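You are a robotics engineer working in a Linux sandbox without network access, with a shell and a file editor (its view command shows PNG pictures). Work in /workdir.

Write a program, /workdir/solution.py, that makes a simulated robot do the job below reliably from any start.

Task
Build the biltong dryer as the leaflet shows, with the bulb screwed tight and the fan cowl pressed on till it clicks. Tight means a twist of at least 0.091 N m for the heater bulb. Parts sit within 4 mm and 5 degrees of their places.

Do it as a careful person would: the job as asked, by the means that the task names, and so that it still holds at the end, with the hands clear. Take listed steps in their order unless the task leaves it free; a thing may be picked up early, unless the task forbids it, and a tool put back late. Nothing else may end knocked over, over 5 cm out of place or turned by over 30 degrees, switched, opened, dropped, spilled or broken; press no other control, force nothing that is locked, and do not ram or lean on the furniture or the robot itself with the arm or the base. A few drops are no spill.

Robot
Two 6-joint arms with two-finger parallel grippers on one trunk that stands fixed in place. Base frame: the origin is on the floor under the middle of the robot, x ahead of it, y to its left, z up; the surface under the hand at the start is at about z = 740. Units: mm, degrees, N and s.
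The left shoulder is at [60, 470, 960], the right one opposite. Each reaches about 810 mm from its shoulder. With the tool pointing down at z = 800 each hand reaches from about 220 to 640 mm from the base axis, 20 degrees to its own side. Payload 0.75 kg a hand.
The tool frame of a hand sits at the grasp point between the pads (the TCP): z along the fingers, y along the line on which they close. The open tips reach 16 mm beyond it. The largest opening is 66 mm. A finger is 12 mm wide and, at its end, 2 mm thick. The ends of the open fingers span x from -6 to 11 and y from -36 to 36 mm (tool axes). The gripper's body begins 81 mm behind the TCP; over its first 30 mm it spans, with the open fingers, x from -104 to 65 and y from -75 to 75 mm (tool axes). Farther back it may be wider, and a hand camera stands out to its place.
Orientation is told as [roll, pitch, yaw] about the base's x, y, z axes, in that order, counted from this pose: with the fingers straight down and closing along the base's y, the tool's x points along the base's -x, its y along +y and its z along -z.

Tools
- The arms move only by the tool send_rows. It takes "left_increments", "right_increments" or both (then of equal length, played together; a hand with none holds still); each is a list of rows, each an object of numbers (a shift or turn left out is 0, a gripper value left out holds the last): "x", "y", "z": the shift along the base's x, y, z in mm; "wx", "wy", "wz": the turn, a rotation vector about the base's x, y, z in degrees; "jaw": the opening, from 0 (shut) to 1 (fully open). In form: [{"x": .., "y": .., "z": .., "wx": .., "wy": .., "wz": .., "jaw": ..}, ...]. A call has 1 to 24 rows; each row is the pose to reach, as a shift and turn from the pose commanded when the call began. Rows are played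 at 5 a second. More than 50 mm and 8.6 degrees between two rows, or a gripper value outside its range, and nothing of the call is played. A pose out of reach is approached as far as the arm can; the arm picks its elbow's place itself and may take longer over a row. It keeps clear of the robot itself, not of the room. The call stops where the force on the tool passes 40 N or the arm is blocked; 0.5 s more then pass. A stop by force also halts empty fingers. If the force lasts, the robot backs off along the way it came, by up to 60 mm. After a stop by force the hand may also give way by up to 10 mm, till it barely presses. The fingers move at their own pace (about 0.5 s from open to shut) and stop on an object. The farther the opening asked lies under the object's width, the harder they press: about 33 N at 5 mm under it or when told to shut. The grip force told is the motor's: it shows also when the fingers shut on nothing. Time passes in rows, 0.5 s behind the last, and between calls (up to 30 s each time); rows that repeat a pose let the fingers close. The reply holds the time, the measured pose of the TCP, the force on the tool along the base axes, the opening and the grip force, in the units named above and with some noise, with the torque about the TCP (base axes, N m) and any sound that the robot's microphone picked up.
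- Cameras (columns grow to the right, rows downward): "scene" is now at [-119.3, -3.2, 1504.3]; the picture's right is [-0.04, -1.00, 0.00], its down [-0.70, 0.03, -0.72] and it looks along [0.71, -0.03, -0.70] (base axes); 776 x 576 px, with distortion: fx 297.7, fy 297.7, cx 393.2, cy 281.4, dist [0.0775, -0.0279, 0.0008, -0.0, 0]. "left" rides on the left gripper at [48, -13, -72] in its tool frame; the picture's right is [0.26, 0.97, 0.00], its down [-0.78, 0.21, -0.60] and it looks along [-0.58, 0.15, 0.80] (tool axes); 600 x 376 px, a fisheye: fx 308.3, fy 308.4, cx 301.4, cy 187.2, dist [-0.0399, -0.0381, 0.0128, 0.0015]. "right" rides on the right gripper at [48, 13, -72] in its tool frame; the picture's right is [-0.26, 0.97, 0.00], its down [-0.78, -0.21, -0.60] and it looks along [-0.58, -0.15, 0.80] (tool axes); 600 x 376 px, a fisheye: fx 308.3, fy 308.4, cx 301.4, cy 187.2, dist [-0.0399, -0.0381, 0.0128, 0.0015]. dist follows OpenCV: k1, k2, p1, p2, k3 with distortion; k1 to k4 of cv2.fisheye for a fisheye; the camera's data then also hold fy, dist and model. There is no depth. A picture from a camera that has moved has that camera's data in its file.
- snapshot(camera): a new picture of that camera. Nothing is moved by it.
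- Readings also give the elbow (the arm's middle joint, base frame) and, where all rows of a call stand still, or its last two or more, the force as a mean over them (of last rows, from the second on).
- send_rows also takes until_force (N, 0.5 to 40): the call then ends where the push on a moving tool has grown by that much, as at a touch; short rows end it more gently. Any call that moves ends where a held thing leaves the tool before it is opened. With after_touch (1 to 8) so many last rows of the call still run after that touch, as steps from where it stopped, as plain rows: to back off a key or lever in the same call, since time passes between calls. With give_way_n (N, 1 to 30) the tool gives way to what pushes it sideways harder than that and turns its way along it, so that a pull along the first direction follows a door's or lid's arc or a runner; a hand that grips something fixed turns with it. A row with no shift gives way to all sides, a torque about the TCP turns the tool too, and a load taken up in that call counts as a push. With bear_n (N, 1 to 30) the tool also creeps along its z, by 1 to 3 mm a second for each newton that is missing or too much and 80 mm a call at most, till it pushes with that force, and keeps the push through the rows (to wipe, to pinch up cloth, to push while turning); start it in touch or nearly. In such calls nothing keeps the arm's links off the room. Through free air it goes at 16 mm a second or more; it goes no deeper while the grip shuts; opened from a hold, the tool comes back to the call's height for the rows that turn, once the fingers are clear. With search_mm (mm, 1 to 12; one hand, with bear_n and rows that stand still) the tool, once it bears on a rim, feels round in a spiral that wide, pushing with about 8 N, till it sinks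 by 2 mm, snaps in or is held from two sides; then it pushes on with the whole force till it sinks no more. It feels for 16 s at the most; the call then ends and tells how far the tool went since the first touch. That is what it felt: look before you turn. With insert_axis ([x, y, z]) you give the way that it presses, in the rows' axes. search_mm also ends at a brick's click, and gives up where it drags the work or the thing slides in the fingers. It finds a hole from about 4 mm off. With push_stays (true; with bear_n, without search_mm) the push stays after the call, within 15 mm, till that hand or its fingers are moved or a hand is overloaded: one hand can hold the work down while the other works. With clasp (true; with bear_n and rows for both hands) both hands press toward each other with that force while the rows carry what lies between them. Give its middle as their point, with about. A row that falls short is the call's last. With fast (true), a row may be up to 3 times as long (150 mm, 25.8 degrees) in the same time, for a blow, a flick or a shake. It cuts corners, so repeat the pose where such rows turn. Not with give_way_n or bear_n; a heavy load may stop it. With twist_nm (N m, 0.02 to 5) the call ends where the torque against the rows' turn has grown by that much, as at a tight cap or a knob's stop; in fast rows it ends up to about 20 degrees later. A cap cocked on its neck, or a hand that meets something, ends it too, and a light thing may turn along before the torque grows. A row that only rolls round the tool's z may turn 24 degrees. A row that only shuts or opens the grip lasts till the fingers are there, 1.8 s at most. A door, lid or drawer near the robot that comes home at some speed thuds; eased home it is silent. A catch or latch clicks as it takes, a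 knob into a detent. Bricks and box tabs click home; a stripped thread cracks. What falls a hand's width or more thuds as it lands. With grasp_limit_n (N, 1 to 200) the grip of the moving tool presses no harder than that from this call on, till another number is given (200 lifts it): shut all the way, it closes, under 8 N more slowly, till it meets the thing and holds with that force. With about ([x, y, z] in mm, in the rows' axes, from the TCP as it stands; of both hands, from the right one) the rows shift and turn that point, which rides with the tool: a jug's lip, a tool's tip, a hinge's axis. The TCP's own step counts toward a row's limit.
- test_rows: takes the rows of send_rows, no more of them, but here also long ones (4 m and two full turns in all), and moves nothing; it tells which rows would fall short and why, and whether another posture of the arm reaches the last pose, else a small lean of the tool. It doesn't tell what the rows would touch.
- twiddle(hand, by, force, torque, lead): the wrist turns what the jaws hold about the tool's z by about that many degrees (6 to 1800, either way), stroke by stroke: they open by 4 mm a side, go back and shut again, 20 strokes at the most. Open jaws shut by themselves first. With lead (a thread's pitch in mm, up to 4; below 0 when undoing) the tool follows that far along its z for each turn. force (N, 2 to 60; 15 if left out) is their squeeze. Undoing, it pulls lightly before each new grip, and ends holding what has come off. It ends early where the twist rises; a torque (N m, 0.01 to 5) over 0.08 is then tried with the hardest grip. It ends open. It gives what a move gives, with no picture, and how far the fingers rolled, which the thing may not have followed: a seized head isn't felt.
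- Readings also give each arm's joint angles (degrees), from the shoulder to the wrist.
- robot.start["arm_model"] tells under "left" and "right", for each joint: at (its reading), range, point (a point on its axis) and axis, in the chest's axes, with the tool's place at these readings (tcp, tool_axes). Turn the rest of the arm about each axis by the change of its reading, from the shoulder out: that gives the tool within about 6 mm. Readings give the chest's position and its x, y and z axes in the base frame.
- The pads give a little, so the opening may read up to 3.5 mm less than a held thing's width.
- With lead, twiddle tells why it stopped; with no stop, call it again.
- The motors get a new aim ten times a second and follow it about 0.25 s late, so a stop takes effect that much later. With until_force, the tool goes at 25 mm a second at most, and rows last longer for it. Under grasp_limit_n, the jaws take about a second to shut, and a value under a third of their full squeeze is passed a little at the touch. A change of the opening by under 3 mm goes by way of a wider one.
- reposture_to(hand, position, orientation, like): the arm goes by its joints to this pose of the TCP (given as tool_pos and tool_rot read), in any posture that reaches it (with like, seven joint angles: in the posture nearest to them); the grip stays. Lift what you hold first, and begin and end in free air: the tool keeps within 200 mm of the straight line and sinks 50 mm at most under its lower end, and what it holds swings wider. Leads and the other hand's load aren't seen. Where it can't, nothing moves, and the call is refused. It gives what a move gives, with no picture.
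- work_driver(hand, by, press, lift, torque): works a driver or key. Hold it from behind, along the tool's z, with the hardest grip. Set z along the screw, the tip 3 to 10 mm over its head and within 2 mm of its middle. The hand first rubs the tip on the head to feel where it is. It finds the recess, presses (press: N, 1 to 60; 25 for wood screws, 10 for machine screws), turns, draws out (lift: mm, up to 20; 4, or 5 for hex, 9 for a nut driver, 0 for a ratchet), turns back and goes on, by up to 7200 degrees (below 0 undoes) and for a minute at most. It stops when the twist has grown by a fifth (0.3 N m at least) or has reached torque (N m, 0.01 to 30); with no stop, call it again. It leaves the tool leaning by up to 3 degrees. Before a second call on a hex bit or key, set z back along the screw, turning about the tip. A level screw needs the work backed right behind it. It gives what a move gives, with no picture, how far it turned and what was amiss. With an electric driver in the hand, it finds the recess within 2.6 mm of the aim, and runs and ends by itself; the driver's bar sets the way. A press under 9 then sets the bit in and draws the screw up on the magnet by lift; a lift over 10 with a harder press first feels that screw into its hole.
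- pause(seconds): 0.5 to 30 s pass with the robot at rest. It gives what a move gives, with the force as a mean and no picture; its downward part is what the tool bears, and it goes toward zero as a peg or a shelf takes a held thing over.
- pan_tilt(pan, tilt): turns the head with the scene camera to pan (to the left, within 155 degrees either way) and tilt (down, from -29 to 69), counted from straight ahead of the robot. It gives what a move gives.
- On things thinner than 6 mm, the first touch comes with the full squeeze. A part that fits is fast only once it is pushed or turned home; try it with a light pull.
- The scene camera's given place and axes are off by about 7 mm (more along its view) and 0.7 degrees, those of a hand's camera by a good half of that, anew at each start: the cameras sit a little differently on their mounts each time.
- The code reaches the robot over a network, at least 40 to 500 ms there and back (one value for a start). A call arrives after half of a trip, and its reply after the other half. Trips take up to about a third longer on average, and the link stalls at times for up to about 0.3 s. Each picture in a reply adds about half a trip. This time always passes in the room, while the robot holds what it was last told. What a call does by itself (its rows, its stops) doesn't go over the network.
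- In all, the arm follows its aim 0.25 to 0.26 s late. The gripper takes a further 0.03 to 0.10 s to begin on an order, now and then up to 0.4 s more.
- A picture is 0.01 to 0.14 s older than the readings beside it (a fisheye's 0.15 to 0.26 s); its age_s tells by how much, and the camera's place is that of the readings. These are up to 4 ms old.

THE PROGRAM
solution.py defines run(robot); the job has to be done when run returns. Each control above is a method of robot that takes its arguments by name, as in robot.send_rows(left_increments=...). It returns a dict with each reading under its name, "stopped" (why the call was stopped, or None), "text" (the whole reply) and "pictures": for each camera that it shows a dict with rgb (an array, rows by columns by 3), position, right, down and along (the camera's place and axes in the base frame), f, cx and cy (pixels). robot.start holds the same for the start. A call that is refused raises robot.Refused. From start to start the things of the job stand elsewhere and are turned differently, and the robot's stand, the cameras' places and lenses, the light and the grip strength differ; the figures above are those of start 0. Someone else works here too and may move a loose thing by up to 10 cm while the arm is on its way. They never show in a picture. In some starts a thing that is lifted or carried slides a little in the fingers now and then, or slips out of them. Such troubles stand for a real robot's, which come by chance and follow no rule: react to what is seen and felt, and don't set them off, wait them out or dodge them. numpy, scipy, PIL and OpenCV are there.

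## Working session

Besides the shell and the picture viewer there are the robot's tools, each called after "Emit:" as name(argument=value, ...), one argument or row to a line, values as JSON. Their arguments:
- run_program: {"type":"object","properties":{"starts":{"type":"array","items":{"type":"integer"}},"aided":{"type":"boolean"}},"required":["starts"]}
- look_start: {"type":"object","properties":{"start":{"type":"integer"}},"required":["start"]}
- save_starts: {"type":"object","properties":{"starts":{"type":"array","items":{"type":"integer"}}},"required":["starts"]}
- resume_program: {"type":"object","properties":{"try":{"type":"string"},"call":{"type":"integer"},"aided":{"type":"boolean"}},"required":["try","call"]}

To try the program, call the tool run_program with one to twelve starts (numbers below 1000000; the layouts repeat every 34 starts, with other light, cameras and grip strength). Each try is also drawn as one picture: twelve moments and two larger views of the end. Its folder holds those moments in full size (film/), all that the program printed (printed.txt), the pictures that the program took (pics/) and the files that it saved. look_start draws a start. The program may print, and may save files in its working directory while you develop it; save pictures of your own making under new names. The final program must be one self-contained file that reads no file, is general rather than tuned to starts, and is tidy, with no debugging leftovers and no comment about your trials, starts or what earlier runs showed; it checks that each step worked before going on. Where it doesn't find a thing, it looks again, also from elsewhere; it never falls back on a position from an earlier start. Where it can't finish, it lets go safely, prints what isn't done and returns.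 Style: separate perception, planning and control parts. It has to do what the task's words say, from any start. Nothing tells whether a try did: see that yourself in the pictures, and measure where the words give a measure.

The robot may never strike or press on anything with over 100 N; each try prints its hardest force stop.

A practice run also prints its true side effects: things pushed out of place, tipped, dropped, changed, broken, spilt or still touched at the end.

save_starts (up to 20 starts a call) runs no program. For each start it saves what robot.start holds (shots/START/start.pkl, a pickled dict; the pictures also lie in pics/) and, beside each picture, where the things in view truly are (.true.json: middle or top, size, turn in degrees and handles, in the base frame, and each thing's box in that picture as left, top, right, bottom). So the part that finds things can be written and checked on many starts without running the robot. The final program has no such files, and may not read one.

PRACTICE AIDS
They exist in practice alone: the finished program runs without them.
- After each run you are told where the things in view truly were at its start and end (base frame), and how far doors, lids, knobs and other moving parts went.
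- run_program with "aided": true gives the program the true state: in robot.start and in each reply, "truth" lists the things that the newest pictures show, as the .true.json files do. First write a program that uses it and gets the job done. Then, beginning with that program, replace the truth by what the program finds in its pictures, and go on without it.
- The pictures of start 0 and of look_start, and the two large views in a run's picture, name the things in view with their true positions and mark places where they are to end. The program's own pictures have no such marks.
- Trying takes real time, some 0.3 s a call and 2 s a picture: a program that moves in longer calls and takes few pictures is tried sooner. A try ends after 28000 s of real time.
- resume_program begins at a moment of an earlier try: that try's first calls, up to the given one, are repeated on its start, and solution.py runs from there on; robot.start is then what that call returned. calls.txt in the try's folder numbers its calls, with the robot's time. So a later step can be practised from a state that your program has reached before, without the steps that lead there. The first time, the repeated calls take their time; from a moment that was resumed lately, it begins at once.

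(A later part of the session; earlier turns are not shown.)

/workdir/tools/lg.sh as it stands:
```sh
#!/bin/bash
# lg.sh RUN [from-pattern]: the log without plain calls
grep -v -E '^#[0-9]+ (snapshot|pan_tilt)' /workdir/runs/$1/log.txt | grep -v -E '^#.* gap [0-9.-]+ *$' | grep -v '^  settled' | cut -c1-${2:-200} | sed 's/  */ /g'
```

Emit:
run_program(
  starts=[1,16,17,18,19,20,21,22,23,24],
  aided=true,
)

```text
start 1: the program ran to its end; ended at 972 s after 475 calls; force stops 0; side effects: bd post3 is still touched; picture: runs/035_start1/film.png
truly, at the start (base frame, mm): dryer base middle [681.0, 255.0, 765.0], turned 139.0 degrees; corner post middle [522.0, -3.0, 845.0], turned -85.0 degrees; corner post middle [527.0, -63.0, 845.0], turned -85.0 degrees; corner post middle [532.0, -123.0, 845.0], turned -85.0 degrees; corner post middle [537.0, -182.0, 845.0], turned -85.0 degrees; notched pane middle [578.0, 529.0, 837.0], turned -70.0 degrees; mesh panel middle [503.0, 501.0, 837.0], turned -70.0 degrees; notched pane middle [616.0, 542.0, 837.0], turned -70.0 degrees; mesh panel middle [540.0, 515.0, 837.0], turned -70.0 degrees; hanging rod middle [563.0, -249.0, 745.0], turned 8.0 degrees; hanging rod middle [385.0, 115.0, 745.0], turned -64.0 degrees; hanging rod middle [441.0, 9.0, 762.0], turned -91.0 degrees; bulb shield middle [483.0, -320.0, 773.0], turned 105.0 degrees; drip dish middle [420.0, 196.0, 749.0], turned -41.0 degrees; drip dish middle [295.0, -85.0, 749.0], turned -13.0 degrees; dryer lid middle [349.0, 385.0, 754.0], turned -99.0 degrees
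truly, at the end (base frame, mm): dryer base middle [354.0, 156.0, 765.0], turned -169.0 degrees; corner post middle [453.0, 120.0, 843.0], turned -79.0 degrees; corner post middle [432.0, 228.0, 843.0], turned -78.0 degrees; corner post middle [532.0, -123.0, 845.0], turned -85.0 degrees; corner post middle [248.0, 185.0, 885.0], turned -80.0 degrees; notched pane middle [578.0, 529.0, 837.0], turned -70.0 degrees; mesh panel middle [503.0, 501.0, 837.0], turned -70.0 degrees; notched pane middle [616.0, 542.0, 837.0], turned -70.0 degrees; mesh panel middle [540.0, 515.0, 837.0], turned -70.0 degrees; hanging rod middle [563.0, -249.0, 745.0], turned 8.0 degrees; hanging rod middle [516.0, 360.0, 745.0], turned 30.0 degrees; hanging rod middle [442.0, 9.0, 762.0], turned -91.0 degrees; bulb shield middle [354.0, 158.0, 805.0], turned 100.0 degrees; drip dish middle [408.0, 166.0, 777.0], turned 11.0 degrees; drip dish middle [302.0, 145.0, 777.0], turned -169.0 degrees; dryer lid middle [349.0, 385.0, 754.0], turned -99.0 degrees
EXC Trouble("the post doesn't go in")

start 16: the program ran to its end; ended at 102 s after 38 calls; force stops 0; side effects: none; picture: runs/035_start16/film.png
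truly, at the start (base frame, mm): dryer base middle [429.0, 213.0, 765.0], turned -97.0 degrees; corner post middle [535.0, 0.0, 845.0], turned -90.0 degrees; corner post middle [535.0, -60.0, 845.0], turned -90.0 degrees; corner post middle [535.0, -120.0, 845.0], turned -90.0 degrees; corner post middle [535.0, -180.0, 845.0], turned -90.0 degrees; notched pane middle [607.0, 498.0, 837.0], turned -81.0 degrees; mesh panel middle [528.0, 485.0, 837.0], turned -81.0 degrees; notched pane middle [646.0, 504.0, 837.0], turned -81.0 degrees; mesh panel middle [567.0, 491.0, 837.0], turned -81.0 degrees; hanging rod middle [593.0, 233.0, 745.0], turned -38.0 degrees; hanging rod middle [609.0, -216.0, 745.0], turned -84.0 degrees; hanging rod middle [601.0, -50.0, 745.0], turned -94.0 degrees; bulb shield middle [463.0, -346.0, 773.0], turned 99.0 degrees; drip dish middle [254.0, 88.0, 749.0], turned -15.0 degrees; drip dish middle [293.0, -57.0, 749.0], turned 163.0 degrees; dryer lid middle [344.0, 525.0, 754.0], turned -89.0 degrees
truly, at the end (base frame, mm): dryer base middle [429.0, 213.0, 765.0], turned -97.0 degrees; corner post middle [535.0, 0.0, 845.0], turned -90.0 degrees; corner post middle [535.0, -60.0, 845.0], turned -90.0 degrees; corner post middle [535.0, -120.0, 845.0], turned -90.0 degrees; corner post middle [535.0, -180.0, 845.0], turned -90.0 degrees; notched pane middle [607.0, 498.0, 837.0], turned -81.0 degrees; mesh panel middle [528.0, 485.0, 837.0], turned -81.0 degrees; notched pane middle [646.0, 504.0, 837.0], turned -81.0 degrees; mesh panel middle [567.0, 491.0, 837.0], turned -81.0 degrees; hanging rod middle [593.0, 233.0, 745.0], turned -38.0 degrees; hanging rod middle [609.0, -216.0, 745.0], turned -84.0 degrees; hanging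 rod middle [601.0, -50.0, 745.0], turned -94.0 degrees; bulb shield middle [463.0, -346.0, 773.0], turned 99.0 degrees; drip dish middle [254.0, 88.0, 749.0], turned -15.0 degrees; drip dish middle [293.0, -57.0, 749.0], turned 163.0 degrees; dryer lid middle [344.0, 525.0, 754.0], turned -89.0 degrees

start 17: the program ran to its end; ended at 121 s after 41 calls; force stops 0; side effects: none; picture: runs/035_start17/film.png
truly, at the start (base frame, mm): dryer base middle [366.0, 118.0, 765.0], turned 85.0 degrees; corner post middle [543.0, -68.0, 845.0], turned -92.0 degrees; corner post middle [541.0, -128.0, 845.0], turned -92.0 degrees; corner post middle [539.0, -188.0, 845.0], turned -92.0 degrees; corner post middle [537.0, -248.0, 845.0], turned -92.0 degrees; notched pane middle [486.0, 472.0, 837.0], turned -103.0 degrees; mesh panel middle [409.0, 491.0, 837.0], turned -103.0 degrees; notched pane middle [525.0, 463.0, 837.0], turned -103.0 degrees; mesh panel middle [447.0, 482.0, 837.0], turned -103.0 degrees; hanging rod middle [412.0, -312.0, 745.0], turned -9.0 degrees; hanging rod middle [281.0, -249.0, 745.0], turned 98.0 degrees; hanging rod middle [608.0, 161.0, 745.0], turned -158.0 degrees; bulb shield middle [517.0, 49.0, 773.0], turned -107.0 degrees; drip dish middle [210.0, -78.0, 749.0], turned 21.0 degrees; drip dish middle [260.0, -386.0, 749.0], turned -149.0 degrees; dryer lid middle [266.0, 424.0, 754.0], turned -89.0 degrees
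truly, at the end (base frame, mm): dryer base middle [366.0, 118.0, 765.0], turned 85.0 degrees; corner post middle [543.0, -68.0, 845.0], turned -92.0 degrees; corner post middle [541.0, -128.0, 845.0], turned -92.0 degrees; corner post middle [539.0, -188.0, 845.0], turned -92.0 degrees; corner post middle [537.0, -248.0, 845.0], turned -92.0 degrees; notched pane middle [486.0, 472.0, 837.0], turned -103.0 degrees; mesh panel middle [409.0, 491.0, 837.0], turned -103.0 degrees; notched pane middle [525.0, 463.0, 837.0], turned -103.0 degrees; mesh panel middle [447.0, 482.0, 837.0], turned -103.0 degrees; hanging rod middle [412.0, -312.0, 745.0], turned -9.0 degrees; hanging rod middle [281.0, -249.0, 745.0], turned 98.0 degrees; hanging rod middle [608.0, 161.0, 745.0], turned -158.0 degrees; bulb shield middle [517.0, 49.0, 773.0], turned -107.0 degrees; drip dish middle [210.0, -78.0, 749.0], turned 21.0 degrees; drip dish middle [260.0, -386.0, 749.0], turned -149.0 degrees; dryer lid middle [266.0, 424.0, 754.0], turned -89.0 degrees

start 18: the program ran to its end; ended at 104 s after 37 calls; force stops 0; side effects: none; picture: runs/035_start18/film.png
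truly, at the start (base frame, mm): dryer base middle [676.0, 203.0, 765.0], turned 166.0 degrees; corner post middle [585.0, -50.0, 845.0], turned -90.0 degrees; corner post middle [585.0, -110.0, 845.0], turned -90.0 degrees; corner post middle [585.0, -170.0, 845.0], turned -90.0 degrees; corner post middle [585.0, -230.0, 845.0], turned -90.0 degrees; notched pane middle [625.0, 476.0, 837.0], turned -82.0 degrees; mesh panel middle [546.0, 466.0, 837.0], turned -82.0 degrees; notched pane middle [665.0, 481.0, 837.0], turned -82.0 degrees; mesh panel middle [586.0, 471.0, 837.0], turned -82.0 degrees; hanging rod middle [366.0, -11.0, 756.0], turned 81.0 degrees; hanging rod middle [298.0, -284.0, 745.0], turned -101.0 degrees; hanging rod middle [588.0, 31.0, 745.0], turned 166.0 degrees; bulb shield middle [483.0, -259.0, 773.0], turned 72.0 degrees; drip dish middle [354.0, 76.0, 749.0], turned 109.0 degrees; drip dish middle [347.0, -88.0, 749.0], turned -3.0 degrees; dryer lid middle [408.0, 439.0, 754.0], turned -90.0 degrees
truly, at the end (base frame, mm): dryer base middle [676.0, 203.0, 765.0], turned 166.0 degrees; corner post middle [585.0, -50.0, 845.0], turned -90.0 degrees; corner post middle [585.0, -110.0, 845.0], turned -90.0 degrees; corner post middle [585.0, -170.0, 845.0], turned -90.0 degrees; corner post middle [585.0, -230.0, 845.0], turned -90.0 degrees; notched pane middle [625.0, 476.0, 837.0], turned -82.0 degrees; mesh panel middle [546.0, 466.0, 837.0], turned -82.0 degrees; notched pane middle [665.0, 481.0, 837.0], turned -82.0 degrees; mesh panel middle [586.0, 471.0, 837.0], turned -82.0 degrees; hanging rod middle [366.0, -11.0, 756.0], turned 81.0 degrees; hanging rod middle [298.0, -284.0, 745.0], turned -101.0 degrees; hanging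 rod middle [588.0, 31.0, 745.0], turned 166.0 degrees; bulb shield middle [483.0, -259.0, 773.0], turned 72.0 degrees; drip dish middle [354.0, 76.0, 749.0], turned 109.0 degrees; drip dish middle [347.0, -88.0, 749.0], turned -3.0 degrees; dryer lid middle [408.0, 439.0, 754.0], turned -90.0 degrees

start 19: the program ran to its end; ended at 115 s after 41 calls; force stops 0; side effects: none; picture: runs/035_start19/film.png
truly, at the start (base frame, mm): dryer base middle [506.0, 179.0, 765.0], turned 93.0 degrees; corner post middle [573.0, -12.0, 845.0], turned -96.0 degrees; corner post middle [567.0, -72.0, 845.0], turned -96.0 degrees; corner post middle [560.0, -132.0, 845.0], turned -96.0 degrees; corner post middle [553.0, -191.0, 845.0], turned -96.0 degrees; notched pane middle [563.0, 413.0, 837.0], turned -113.0 degrees; mesh panel middle [489.0, 444.0, 837.0], turned -113.0 degrees; notched pane middle [599.0, 397.0, 837.0], turned -113.0 degrees; mesh panel middle [526.0, 428.0, 837.0], turned -113.0 degrees; hanging rod middle [238.0, -296.0, 745.0], turned 84.0 degrees; hanging rod middle [322.0, -79.0, 745.0], turned -96.0 degrees; hanging rod middle [294.0, 212.0, 745.0], turned 139.0 degrees; bulb shield middle [371.0, -254.0, 773.0], turned -37.0 degrees; drip dish middle [265.0, -138.0, 749.0], turned 177.0 degrees; drip dish middle [352.0, -365.0, 749.0], turned 38.0 degrees; dryer lid middle [341.0, 446.0, 754.0], turned -92.0 degrees
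truly, at the end (base frame, mm): dryer base middle [506.0, 179.0, 765.0], turned 93.0 degrees; corner post middle [573.0, -12.0, 845.0], turned -96.0 degrees; corner post middle [567.0, -72.0, 845.0], turned -96.0 degrees; corner post middle [560.0, -132.0, 845.0], turned -96.0 degrees; corner post middle [553.0, -191.0, 845.0], turned -96.0 degrees; notched pane middle [563.0, 413.0, 837.0], turned -113.0 degrees; mesh panel middle [489.0, 444.0, 837.0], turned -113.0 degrees; notched pane middle [599.0, 397.0, 837.0], turned -113.0 degrees; mesh panel middle [526.0, 428.0, 837.0], turned -113.0 degrees; hanging rod middle [238.0, -296.0, 745.0], turned 84.0 degrees; hanging rod middle [322.0, -79.0, 745.0], turned -96.0 degrees; hanging rod middle [294.0, 212.0, 745.0], turned 139.0 degrees; bulb shield middle [371.0, -254.0, 773.0], turned -37.0 degrees; drip dish middle [265.0, -138.0, 749.0], turned 177.0 degrees; drip dish middle [352.0, -365.0, 749.0], turned 38.0 degrees; dryer lid middle [341.0, 446.0, 754.0], turned -92.0 degrees

start 20: the program ran to its end; ended at 107 s after 40 calls; force stops 0; side effects: none; picture: runs/035_start20/film.png
truly, at the start (base frame, mm): dryer base middle [366.0, 109.0, 765.0], turned -174.0 degrees; corner post middle [549.0, -117.0, 845.0], turned -89.0 degrees; corner post middle [551.0, -177.0, 845.0], turned -89.0 degrees; corner post middle [552.0, -237.0, 845.0], turned -89.0 degrees; corner post middle [553.0, -297.0, 845.0], turned -89.0 degrees; notched pane middle [532.0, 367.0, 837.0], turned -72.0 degrees; mesh panel middle [456.0, 342.0, 837.0], turned -72.0 degrees; notched pane middle [570.0, 379.0, 837.0], turned -72.0 degrees; mesh panel middle [494.0, 354.0, 837.0], turned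 -72.0 degrees; hanging rod middle [477.0, -228.0, 745.0], turned 78.0 degrees; hanging rod middle [260.0, -209.0, 763.0], turned -46.0 degrees; hanging rod middle [622.0, 39.0, 745.0], turned -179.0 degrees; bulb shield middle [364.0, -319.0, 773.0], turned -72.0 degrees; drip dish middle [261.0, -101.0, 749.0], turned 34.0 degrees; drip dish middle [263.0, -231.0, 749.0], turned 12.0 degrees; dryer lid middle [304.0, 376.0, 754.0], turned -90.0 degrees
truly, at the end (base frame, mm): dryer base middle [366.0, 109.0, 765.0], turned -174.0 degrees; corner post middle [549.0, -117.0, 845.0], turned -89.0 degrees; corner post middle [551.0, -177.0, 845.0], turned -89.0 degrees; corner post middle [552.0, -237.0, 845.0], turned -89.0 degrees; corner post middle [553.0, -297.0, 845.0], turned -89.0 degrees; notched pane middle [532.0, 367.0, 837.0], turned -72.0 degrees; mesh panel middle [456.0, 342.0, 837.0], turned -72.0 degrees; notched pane middle [570.0, 379.0, 837.0], turned -72.0 degrees; mesh panel middle [494.0, 354.0, 837.0], turned -72.0 degrees; hanging rod middle [477.0, -228.0, 745.0], turned 78.0 degrees; hanging rod middle [260.0, -209.0, 763.0], turned -46.0 degrees; hanging rod middle [622.0, 39.0, 745.0], turned -179.0 degrees; bulb shield middle [364.0, -319.0, 773.0], turned -72.0 degrees; drip dish middle [261.0, -101.0, 749.0], turned 34.0 degrees; drip dish middle [263.0, -231.0, 749.0], turned 12.0 degrees; dryer lid middle [304.0, 376.0, 754.0], turned -90.0 degrees

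start 21: the program ran to its end; ended at 101 s after 35 calls; force stops 0; side effects: none; picture: runs/035_start21/film.png
truly, at the start (base frame, mm): dryer base middle [407.0, 203.0, 765.0], turned 180.0 degrees; corner post middle [528.0, -44.0, 845.0], turned -89.0 degrees; corner post middle [529.0, -104.0, 845.0], turned -89.0 degrees; corner post middle [530.0, -164.0, 845.0], turned -89.0 degrees; corner post middle [531.0, -224.0, 845.0], turned -89.0 degrees; notched pane middle [547.0, 447.0, 837.0], turned -60.0 degrees; mesh panel middle [478.0, 407.0, 837.0], turned -60.0 degrees; notched pane middle [581.0, 467.0, 837.0], turned -60.0 degrees; mesh panel middle [512.0, 427.0, 837.0], turned -60.0 degrees; hanging rod middle [588.0, 42.0, 745.0], turned 160.0 degrees; hanging rod middle [381.0, -337.0, 745.0], turned 15.0 degrees; hanging rod middle [514.0, -318.0, 745.0], turned 139.0 degrees; bulb shield middle [637.0, -244.0, 773.0], turned 35.0 degrees; drip dish middle [442.0, 51.0, 749.0], turned -99.0 degrees; drip dish middle [293.0, 45.0, 749.0], turned 107.0 degrees; dryer lid middle [315.0, 418.0, 754.0], turned -92.0 degrees
truly, at the end (base frame, mm): dryer base middle [407.0, 203.0, 765.0], turned 180.0 degrees; corner post middle [528.0, -44.0, 845.0], turned -89.0 degrees; corner post middle [529.0, -104.0, 845.0], turned -89.0 degrees; corner post middle [530.0, -164.0, 845.0], turned -89.0 degrees; corner post middle [531.0, -224.0, 845.0], turned -89.0 degrees; notched pane middle [547.0, 447.0, 837.0], turned -60.0 degrees; mesh panel middle [478.0, 407.0, 837.0], turned -60.0 degrees; notched pane middle [581.0, 467.0, 837.0], turned -60.0 degrees; mesh panel middle [512.0, 427.0, 837.0], turned -60.0 degrees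; hanging rod middle [588.0, 42.0, 745.0], turned 160.0 degrees; hanging rod middle [381.0, -337.0, 745.0], turned 15.0 degrees; hanging rod middle [514.0, -318.0, 745.0], turned 139.0 degrees; bulb shield middle [637.0, -244.0, 773.0], turned 35.0 degrees; drip dish middle [442.0, 51.0, 749.0], turned -99.0 degrees; drip dish middle [293.0, 45.0, 749.0], turned 107.0 degrees; dryer lid middle [315.0, 418.0, 754.0], turned -92.0 degrees

start 22: the program ran to its end; ended at 102 s after 39 calls; force stops 0; side effects: none; picture: runs/035_start22/film.png
truly, at the start (base frame, mm): dryer base middle [440.0, 113.0, 765.0], turned -93.0 degrees; corner post middle [519.0, -76.0, 845.0], turned -86.0 degrees; corner post middle [523.0, -136.0, 845.0], turned -86.0 degrees; corner post middle [527.0, -196.0, 845.0], turned -86.0 degrees; corner post middle [530.0, -255.0, 845.0], turned -86.0 degrees; notched pane middle [531.0, 398.0, 837.0], turned -81.0 degrees; mesh panel middle [452.0, 385.0, 837.0], turned -81.0 degrees; notched pane middle [571.0, 404.0, 837.0], turned -81.0 degrees; mesh panel middle [492.0, 392.0, 837.0], turned -81.0 degrees; hanging rod middle [307.0, -94.0, 752.0], turned -160.0 degrees; hanging rod middle [516.0, -381.0, 745.0], turned -44.0 degrees; hanging rod middle [565.0, 51.0, 745.0], turned -106.0 degrees; bulb shield middle [285.0, -314.0, 773.0], turned 120.0 degrees; drip dish middle [286.0, 10.0, 749.0], turned -180.0 degrees; drip dish middle [267.0, -166.0, 749.0], turned -1.0 degrees; dryer lid middle [301.0, 417.0, 754.0], turned -89.0 degrees
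truly, at the end (base frame, mm): dryer base middle [440.0, 113.0, 765.0], turned -93.0 degrees; corner post middle [519.0, -76.0, 845.0], turned -86.0 degrees; corner post middle [523.0, -136.0, 845.0], turned -86.0 degrees; corner post middle [527.0, -196.0, 845.0], turned -86.0 degrees; corner post middle [530.0, -255.0, 845.0], turned -86.0 degrees; notched pane middle [531.0, 398.0, 837.0], turned -81.0 degrees; mesh panel middle [452.0, 385.0, 837.0], turned -81.0 degrees; notched pane middle [571.0, 404.0, 837.0], turned -81.0 degrees; mesh panel middle [492.0, 392.0, 837.0], turned -81.0 degrees; hanging rod middle [307.0, -94.0, 752.0], turned -160.0 degrees; hanging rod middle [516.0, -381.0, 745.0], turned -44.0 degrees; hanging rod middle [565.0, 51.0, 745.0], turned -106.0 degrees; bulb shield middle [285.0, -314.0, 773.0], turned 120.0 degrees; drip dish middle [286.0, 10.0, 749.0], turned -180.0 degrees; drip dish middle [267.0, -166.0, 749.0], turned -1.0 degrees; dryer lid middle [301.0, 417.0, 754.0], turned -89.0 degrees

start 23: the program ran to its end; ended at 111 s after 40 calls; force stops 0; side effects: none; picture: runs/035_start23/film.png
truly, at the start (base frame, mm): dryer base middle [422.0, 93.0, 765.0], turned -92.0 degrees; corner post middle [573.0, -69.0, 845.0], turned -88.0 degrees; corner post middle [576.0, -129.0, 845.0], turned -88.0 degrees; corner post middle [578.0, -189.0, 845.0], turned -88.0 degrees; corner post middle [581.0, -249.0, 845.0], turned -88.0 degrees; notched pane middle [586.0, 416.0, 837.0], turned -59.0 degrees; mesh panel middle [518.0, 375.0, 837.0], turned -59.0 degrees; notched pane middle [620.0, 437.0, 837.0], turned -59.0 degrees; mesh panel middle [552.0, 396.0, 837.0], turned -59.0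 degrees; hanging rod middle [274.0, 182.0, 745.0], turned -126.0 degrees; hanging rod middle [619.0, 105.0, 745.0], turned 2.0 degrees; hanging rod middle [534.0, 119.0, 745.0], turned -86.0 degrees; bulb shield middle [434.0, -334.0, 773.0], turned 44.0 degrees; drip dish middle [281.0, -121.0, 749.0], turned -3.0 degrees; drip dish middle [264.0, -399.0, 749.0], turned 30.0 degrees; dryer lid middle [355.0, 422.0, 754.0], turned -82.0 degrees
truly, at the end (base frame, mm): dryer base middle [422.0, 93.0, 765.0], turned -92.0 degrees; corner post middle [573.0, -69.0, 845.0], turned -88.0 degrees; corner post middle [576.0, -129.0, 845.0], turned -88.0 degrees; corner post middle [578.0, -189.0, 845.0], turned -88.0 degrees; corner post middle [581.0, -249.0, 845.0], turned -88.0 degrees; notched pane middle [586.0, 416.0, 837.0], turned -59.0 degrees; mesh panel middle [518.0, 375.0, 837.0], turned -59.0 degrees; notched pane middle [620.0, 437.0, 837.0], turned -59.0 degrees; mesh panel middle [552.0, 396.0, 837.0], turned -59.0 degrees; hanging rod middle [274.0, 182.0, 745.0], turned -126.0 degrees; hanging rod middle [619.0, 105.0, 745.0], turned 2.0 degrees; hanging rod middle [534.0, 119.0, 745.0], turned -86.0 degrees; bulb shield middle [434.0, -334.0, 773.0], turned 44.0 degrees; drip dish middle [281.0, -121.0, 749.0], turned -3.0 degrees; drip dish middle [264.0, -399.0, 749.0], turned 30.0 degrees; dryer lid middle [355.0, 422.0, 754.0], turned -82.0 degrees

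start 24: the program ran to its end; ended at 109 s after 38 calls; force stops 0; side effects: none; picture: runs/035_start24/film.png
truly, at the start (base frame, mm): dryer base middle [631.0, 170.0, 765.0], turned -168.0 degrees; corner post middle [523.0, -44.0, 845.0], turned -89.0 degrees; corner post middle [525.0, -104.0, 845.0], turned -89.0 degrees; corner post middle [526.0, -164.0, 845.0], turned -89.0 degrees; corner post middle [528.0, -224.0, 845.0], turned -89.0 degrees; notched pane middle [525.0, 390.0, 837.0], turned -90.0 degrees; mesh panel middle [445.0, 390.0, 837.0], turned -90.0 degrees; notched pane middle [565.0, 390.0, 837.0], turned -90.0 degrees; mesh panel middle [485.0, 390.0, 837.0], turned -90.0 degrees; hanging rod middle [243.0, -28.0, 745.0], turned -88.0 degrees; hanging rod middle [636.0, -212.0, 745.0], turned -110.0 degrees; hanging rod middle [581.0, -369.0, 745.0], turned 141.0 degrees; bulb shield middle [346.0, -304.0, 773.0], turned -134.0 degrees; drip dish middle [295.0, -80.0, 749.0], turned 0.0 degrees; drip dish middle [272.0, -196.0, 749.0], turned 6.0 degrees; dryer lid middle [302.0, 346.0, 754.0], turned 91.0 degrees
truly, at the end (base frame, mm): dryer base middle [631.0, 170.0, 765.0], turned -168.0 degrees; corner post middle [523.0, -44.0, 845.0], turned -89.0 degrees; corner post middle [525.0, -104.0, 845.0], turned -89.0 degrees; corner post middle [526.0, -164.0, 845.0], turned -89.0 degrees; corner post middle [528.0, -224.0, 845.0], turned -89.0 degrees; notched pane middle [525.0, 390.0, 837.0], turned -90.0 degrees; mesh panel middle [445.0, 390.0, 837.0], turned -90.0 degrees; notched pane middle [565.0, 390.0, 837.0], turned -90.0 degrees; mesh panel middle [485.0, 390.0, 837.0], turned -90.0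 degrees; hanging rod middle [243.0, -28.0, 745.0], turned -88.0 degrees; hanging rod middle [636.0, -212.0, 745.0], turned -110.0 degrees; hanging rod middle [581.0, -369.0, 745.0], turned 141.0 degrees; bulb shield middle [346.0, -304.0, 773.0], turned -134.0 degrees; drip dish middle [295.0, -80.0, 749.0], turned 0.0 degrees; drip dish middle [272.0, -196.0, 749.0], turned 6.0 degrees; dryer lid middle [302.0, 346.0, 754.0], turned 91.0 degrees
```

```bash
cd /workdir; grep -c FOUND runs/035*/log.txt | tr '\n' ' '; tools/lg.sh 035_start1 150 | grep -v -E '^ (refine|relate)|^FOUND|twist_nm|^BRING' | cut -c1-100
```

```text
runs/035_start1/log.txt:24 runs/035_start16/log.txt:24 runs/035_start17/log.txt:24 runs/035_start18/log.txt:24 runs/035_start19/log.txt:24 runs/035_start20/log.txt:23 runs/035_start21/log.txt:24 runs/035_start22/log.txt:24 runs/035_start23/log.txt:24 runs/035_start24/log.txt:24 CHECKPOINT 36 survey
ASIDE cowl [276.3 94.5 754.7] yaw 24.2 lean 1.7 [0.74 0.86]
TAKE cowl [276.3 94.5 754.7] yaw 24.2 lean 1.7 [0.74 0.86] left tilt 0
 set_aside cowl:0.97(150) (-1.1 -0.3 -0.8 0.5 -0.5 -0.2)
ASIDE dish [419.3 199.1 749.8] yaw 139.9 lean 0.6 [0.69 0.77]
TAKE dish [419.3 199.1 749.8] yaw 139.9 lean 0.6 [0.69 0.77] left tilt 19
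 set_aside dish:0.64(141) (0.7 -0.5 0.6 0.3 -0.9 -0.1)
ASIDE rod [384.4 117.7 745. ] yaw 116.3 lean 7.2 [0.93 0.95]
TAKE rod [384.4 117.7 745. ] yaw 116.3 lean 7.2 [0.93 0.95] left tilt 10
 set_aside rod:0.94(84) (1.4 -0.5 -2.5 0 1.4 -0.3)
TAKE base [680.6 259.5 763.7] yaw 138.9 lean 0.1 [0.5 0.94] left tilt 29
CHECKPOINT 100 base
TAKE bulb [598.5 74.6 766.4] yaw -0.4 lean 1.1 [0.67 0.97] left tilt 40
 SIGHT [ 3.4 0.1 37.2 -0.2 -0.3 -0.2]
 SIGHT [-0.1 0.4 15.3 1. 0.7 0.1]
 CARRIED [-1.1 0.4 -0.5 0.2 0.2 0.1] dq [ 0. -0.1 0.1 -0.3 -0.2 0.3]
INSERTED [ 0.1 0.4 0.5 -0.2 0.1 0.1]
CHECK bulb [ 0.14 0.19 -0.19 -0.33 -0.16 0.18]
BULBZ 37.9 base [357.4 155.2 765.2] yaw -170.0 lean 0.3 [0.5 0.94]
BULBZ 38.9 base [357. 155.4 765.4] yaw -170.1 lean 0.1 [0.5 0.94]
BULBZ 37.9 base [356.5 155.8 765.3] yaw -169.8 lean 0.0 [0.5 0.94]
BULBZ 36.7 base [355.7 156.6 765.2] yaw -169.3 lean 0.1 [0.5 0.94]
BULBZ 35.5 base [354.8 157.3 765.2] yaw -168.8 lean 0.1 [0.5 0.94]
BULBZ 34.2 base [354.2 157.9 765.4] yaw -168.3 lean 0.1 [0.5 0.94]
BULBZ 32.8 base [353.7 158.1 765.3] yaw -168.2 lean 0.1 [0.5 0.94]
BULBZ 31.6 base [353.4 158.3 765.1] yaw -168.0 lean 0.1 [0.5 0.94]
BULBZ 31.6 base [353.9 158.2 765.2] yaw -168.0 lean 0.4 [0.5 0.94]
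BULBZ 31.1 base [354.1 158.3 765.3] yaw -168.1 lean 0.5 [0.5 0.94]
CHECKPOINT 220 tight
CHECKPOINT 220 bulb
TAKE dish [311.8 621.8 749.1] yaw -164.7 lean 0.1 [0.69 0.77] left tilt 10
 SIGHT [-3.1 1.5 28. -0.3 0.2 0.5]
 SIGHT [ 0.6 -0.5 9.3 -0.3 -0.3 0.2]
 CARRIED [-1.5 2. 2.4 0.2 0.2 0.1] dq [ 0. -0.1 -0.4 -0.1 0.1 0.2]
INSERTED [-2. 2.9 2.4 0.1 0.3 0.1]
CHECK dish [-0.79 1.48 1.29 -0.36 -1.11 0.08]
CHECKPOINT 245 dish
TAKE dish [295.7 -82.9 750.1] yaw 168.2 lean 2.0 [0.69 0.83] left tilt 29
 SIGHT [ 0.3 0.2 28.7 0.2 0.6 0.2]
 SIGHT [-0.1 -0.2 10. 1.1 0.2 0.2]
 CARRIED [-0. -1.1 1.3 -0. -0.2 0. ] dq [ 0.1 -0. -0.3 -0.1 0.2 0.2]
INSERTED [ 1. -0.9 0.9 0. -0.7 0. ]
CHECK dish [ 0.13 -1.47 1.27 0.37 0.77 -0.03]
CHECKPOINT 270 dish
TAKE shield [ 486.5 -317.3 772.4] yaw 0.3 lean 2.0 [0.78 0.96] right tilt 70
 SIGHT [-1.1 5. 73.3 -0.4 0.1 0.2]
 SIGHT [ 1.6 0.1 15.6 0.7 0.2 0.2]
 CARRIED [ 0.2 1.8 1.8 0.4 -0.2 0.1] dq [ 0. 0.1 -0.3 0.3 0.2 -0.4]
INSERTED [-1.6 4. 1.6 0.5 -0.4 0.2]
CHECK shield [-0.52 1.09 1.74 0.58 -0.01 -0.73]
CHECKPOINT 295 shield
TAKE post [528.3 -60.2 845. ] yaw 95.3 lean 0.1 [] left tilt 70
 SIGHT [ 1.9 0.4 42.7 0.3 -0.2 -0.3]
 SIGHT [-5.3 4.6 31.8 11.4 11.8 -0.7]
 CARRIED [ 4.4 -0.9 15.7 7. 6.4 -0.3] dq [ 0.1 -0.2 0.1 -0.3 0.3 0.8]
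 SIGHT [-1. -1. 16.3 7.2 8.4 -0.4]
 CARRIED [ 1.1 -1. -0.1 -0.3 -0.1 -0. ] dq [-0.1 -0.1 0.1 -0.1 -0.1 -0.3]
INSERTED [ 0. -1.9 -0.8 -0.4 -0.1 0.1]
CHECK post [-1.35 0.21 -1.49 0.14 0.13 -1.29]
CHECKPOINT 329 post
TAKE post [522.7 -0.5 845.1] yaw 95.3 lean 0.1 [] left tilt 70
 SIGHT [-0.4 1.7 42. 0.4 0.2 0.3]
 SIGHT [ 5.2 -5.1 32.6 -11.9 -11.5 0.9]
 CARRIED [-0.5 3.8 14.5 -6.3 -7.2 0.4] dq [-0.2 0. -0. 0.2 0.3 -0.8]
 SIGHT [ 1.4 -1.1 15.1 -8.1 -7.7 -0.1]
 CARRIED [ 1. -0.4 -1.1 -0.1 -0. -0.2] dq [-0.1 0. 0.4 -0.4 -0.1 0.4]
INSERTED [-0.8 -1.1 -1.3 -0.4 0.1 -0.3]
CHECK post [ 0.38 0.07 -2.57 0.16 -0.09 -0.66]
CHECKPOINT 363 post
TAKE post [ 539.4 -179.7 844.8] yaw 95.3 lean 0.1 [] right tilt 59
 SIGHT [ 3.5 -3. 38.9 0.4 -0.6 0.8]
 SIGHT [ 5.2 5.3 31.2 11.7 -11.4 0.4]
 CARRIED [-2.2 -1.7 16.3 6.7 -6.5 0. ] dq [ 0.3 -0. -0.2 0. -0. 0.6]
 SIGHT [ 1.1 0.4 16.9 7.4 -7.6 -0.1]
 SIGHT [ 4.8 -1.4 42.5 7.3 -8.3 0.2]
 SIGHT [ -1.5 -4.1 34.6 -11.4 11. 0.1]
 CARRIED [ 6.4 3. 16. -6.6 6.1 -0.1] dq [-0. 0. -0.2 -0. -0.2 -0.1]
 SIGHT [-0.1 -0.5 17.2 -7.9 8.6 -0.2]
 SIGHT [ 3.7 -2.8 43.1 -8. 8.1 -0.5]
 SIGHT [ 3.7 -4.9 30.7 -11.3 -11.5 0.3]
 CARRIED [-1.7 1.3 20.6 -6.7 -7.1 -0.1] dq [-0.2 -0.1 -0.6 0.3 0.2 -0.2]
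 SIGHT [ 3.4 -0.6 21.8 -7.4 -8.7 0.1]
 SIGHT [ 6.3 -1.1 40.1 -7.3 -9. 0.2]
 SIGHT [ 7.4 5.1 32.6 11.9 -11.9 -0.2]
 CARRIED [-1.5 -5.8 20.5 6.4 -7. 0.1] dq [-0.1 0. -0.8 0.2 0.4 0.4]
 SIGHT [ 5.5 -0.7 21.6 8.2 -9.6 -0.2]
 SIGHT [ 10.9 -2.8 42.8 7.8 -10.4 0.3]
 SIGHT [ 0. -4.5 35.7 -11.5 10.7 0.3]
 CARRIED [ 7.6 3.3 16.2 -6.7 5.9 0.1] dq [ 0. 0.1 -0.3 0.2 -0.2 -0.5]
 SIGHT [-0.1 -0.6 17.2 -7.9 8.8 -0.1]
 SIGHT [ 4. -4.1 40.3 -8. 8.4 -0.4]
 SIGHT [ 3. -1.7 30.1 -11.1 -11.3 0.6]
 CARRIED [-1. 0.7 21. -6.5 -7.1 -0.3] dq [-0.2 0. -0.9 0. 0. 0.3]
 SIGHT [ 2.9 -0.2 21.6 -6.8 -8.3 0.1]
TROUBLE the post doesn't go in
Traceback (most recent call last):
 File "<string>", line 41, in run
 File "solution.py", line 7, in run
 b=Builder(shop); b.set_base(); b.build()
 ~~~~~~~^^
 File "/workdir/src/7_job.py", line 322, in build
 self.add(parts[allotment(parts, self.base.pose @ places)[0][0]], places[0])
 ~~~~~~~~^^^^^^^^^^^^^^^^^^^^^^^^^^^^^^^^^^^^^^^^^^^^^^^^^^^^^^^^^^^^^^^^^^^
 File "<string>", line 16, in g
 File "/workdir/src/7_job.py", line 261, in add
 self.insert(arm, place)
 ~~~~~~~~~~~^^^^^^^^^^^^
 File "<string>", line 16, in g
 File "/workdir/src/7_job.py", line 238, in insert
 raise Trouble(f"the {part.kind.name} doesn't go in")
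<run_path>.Trouble: the post doesn't go in
```

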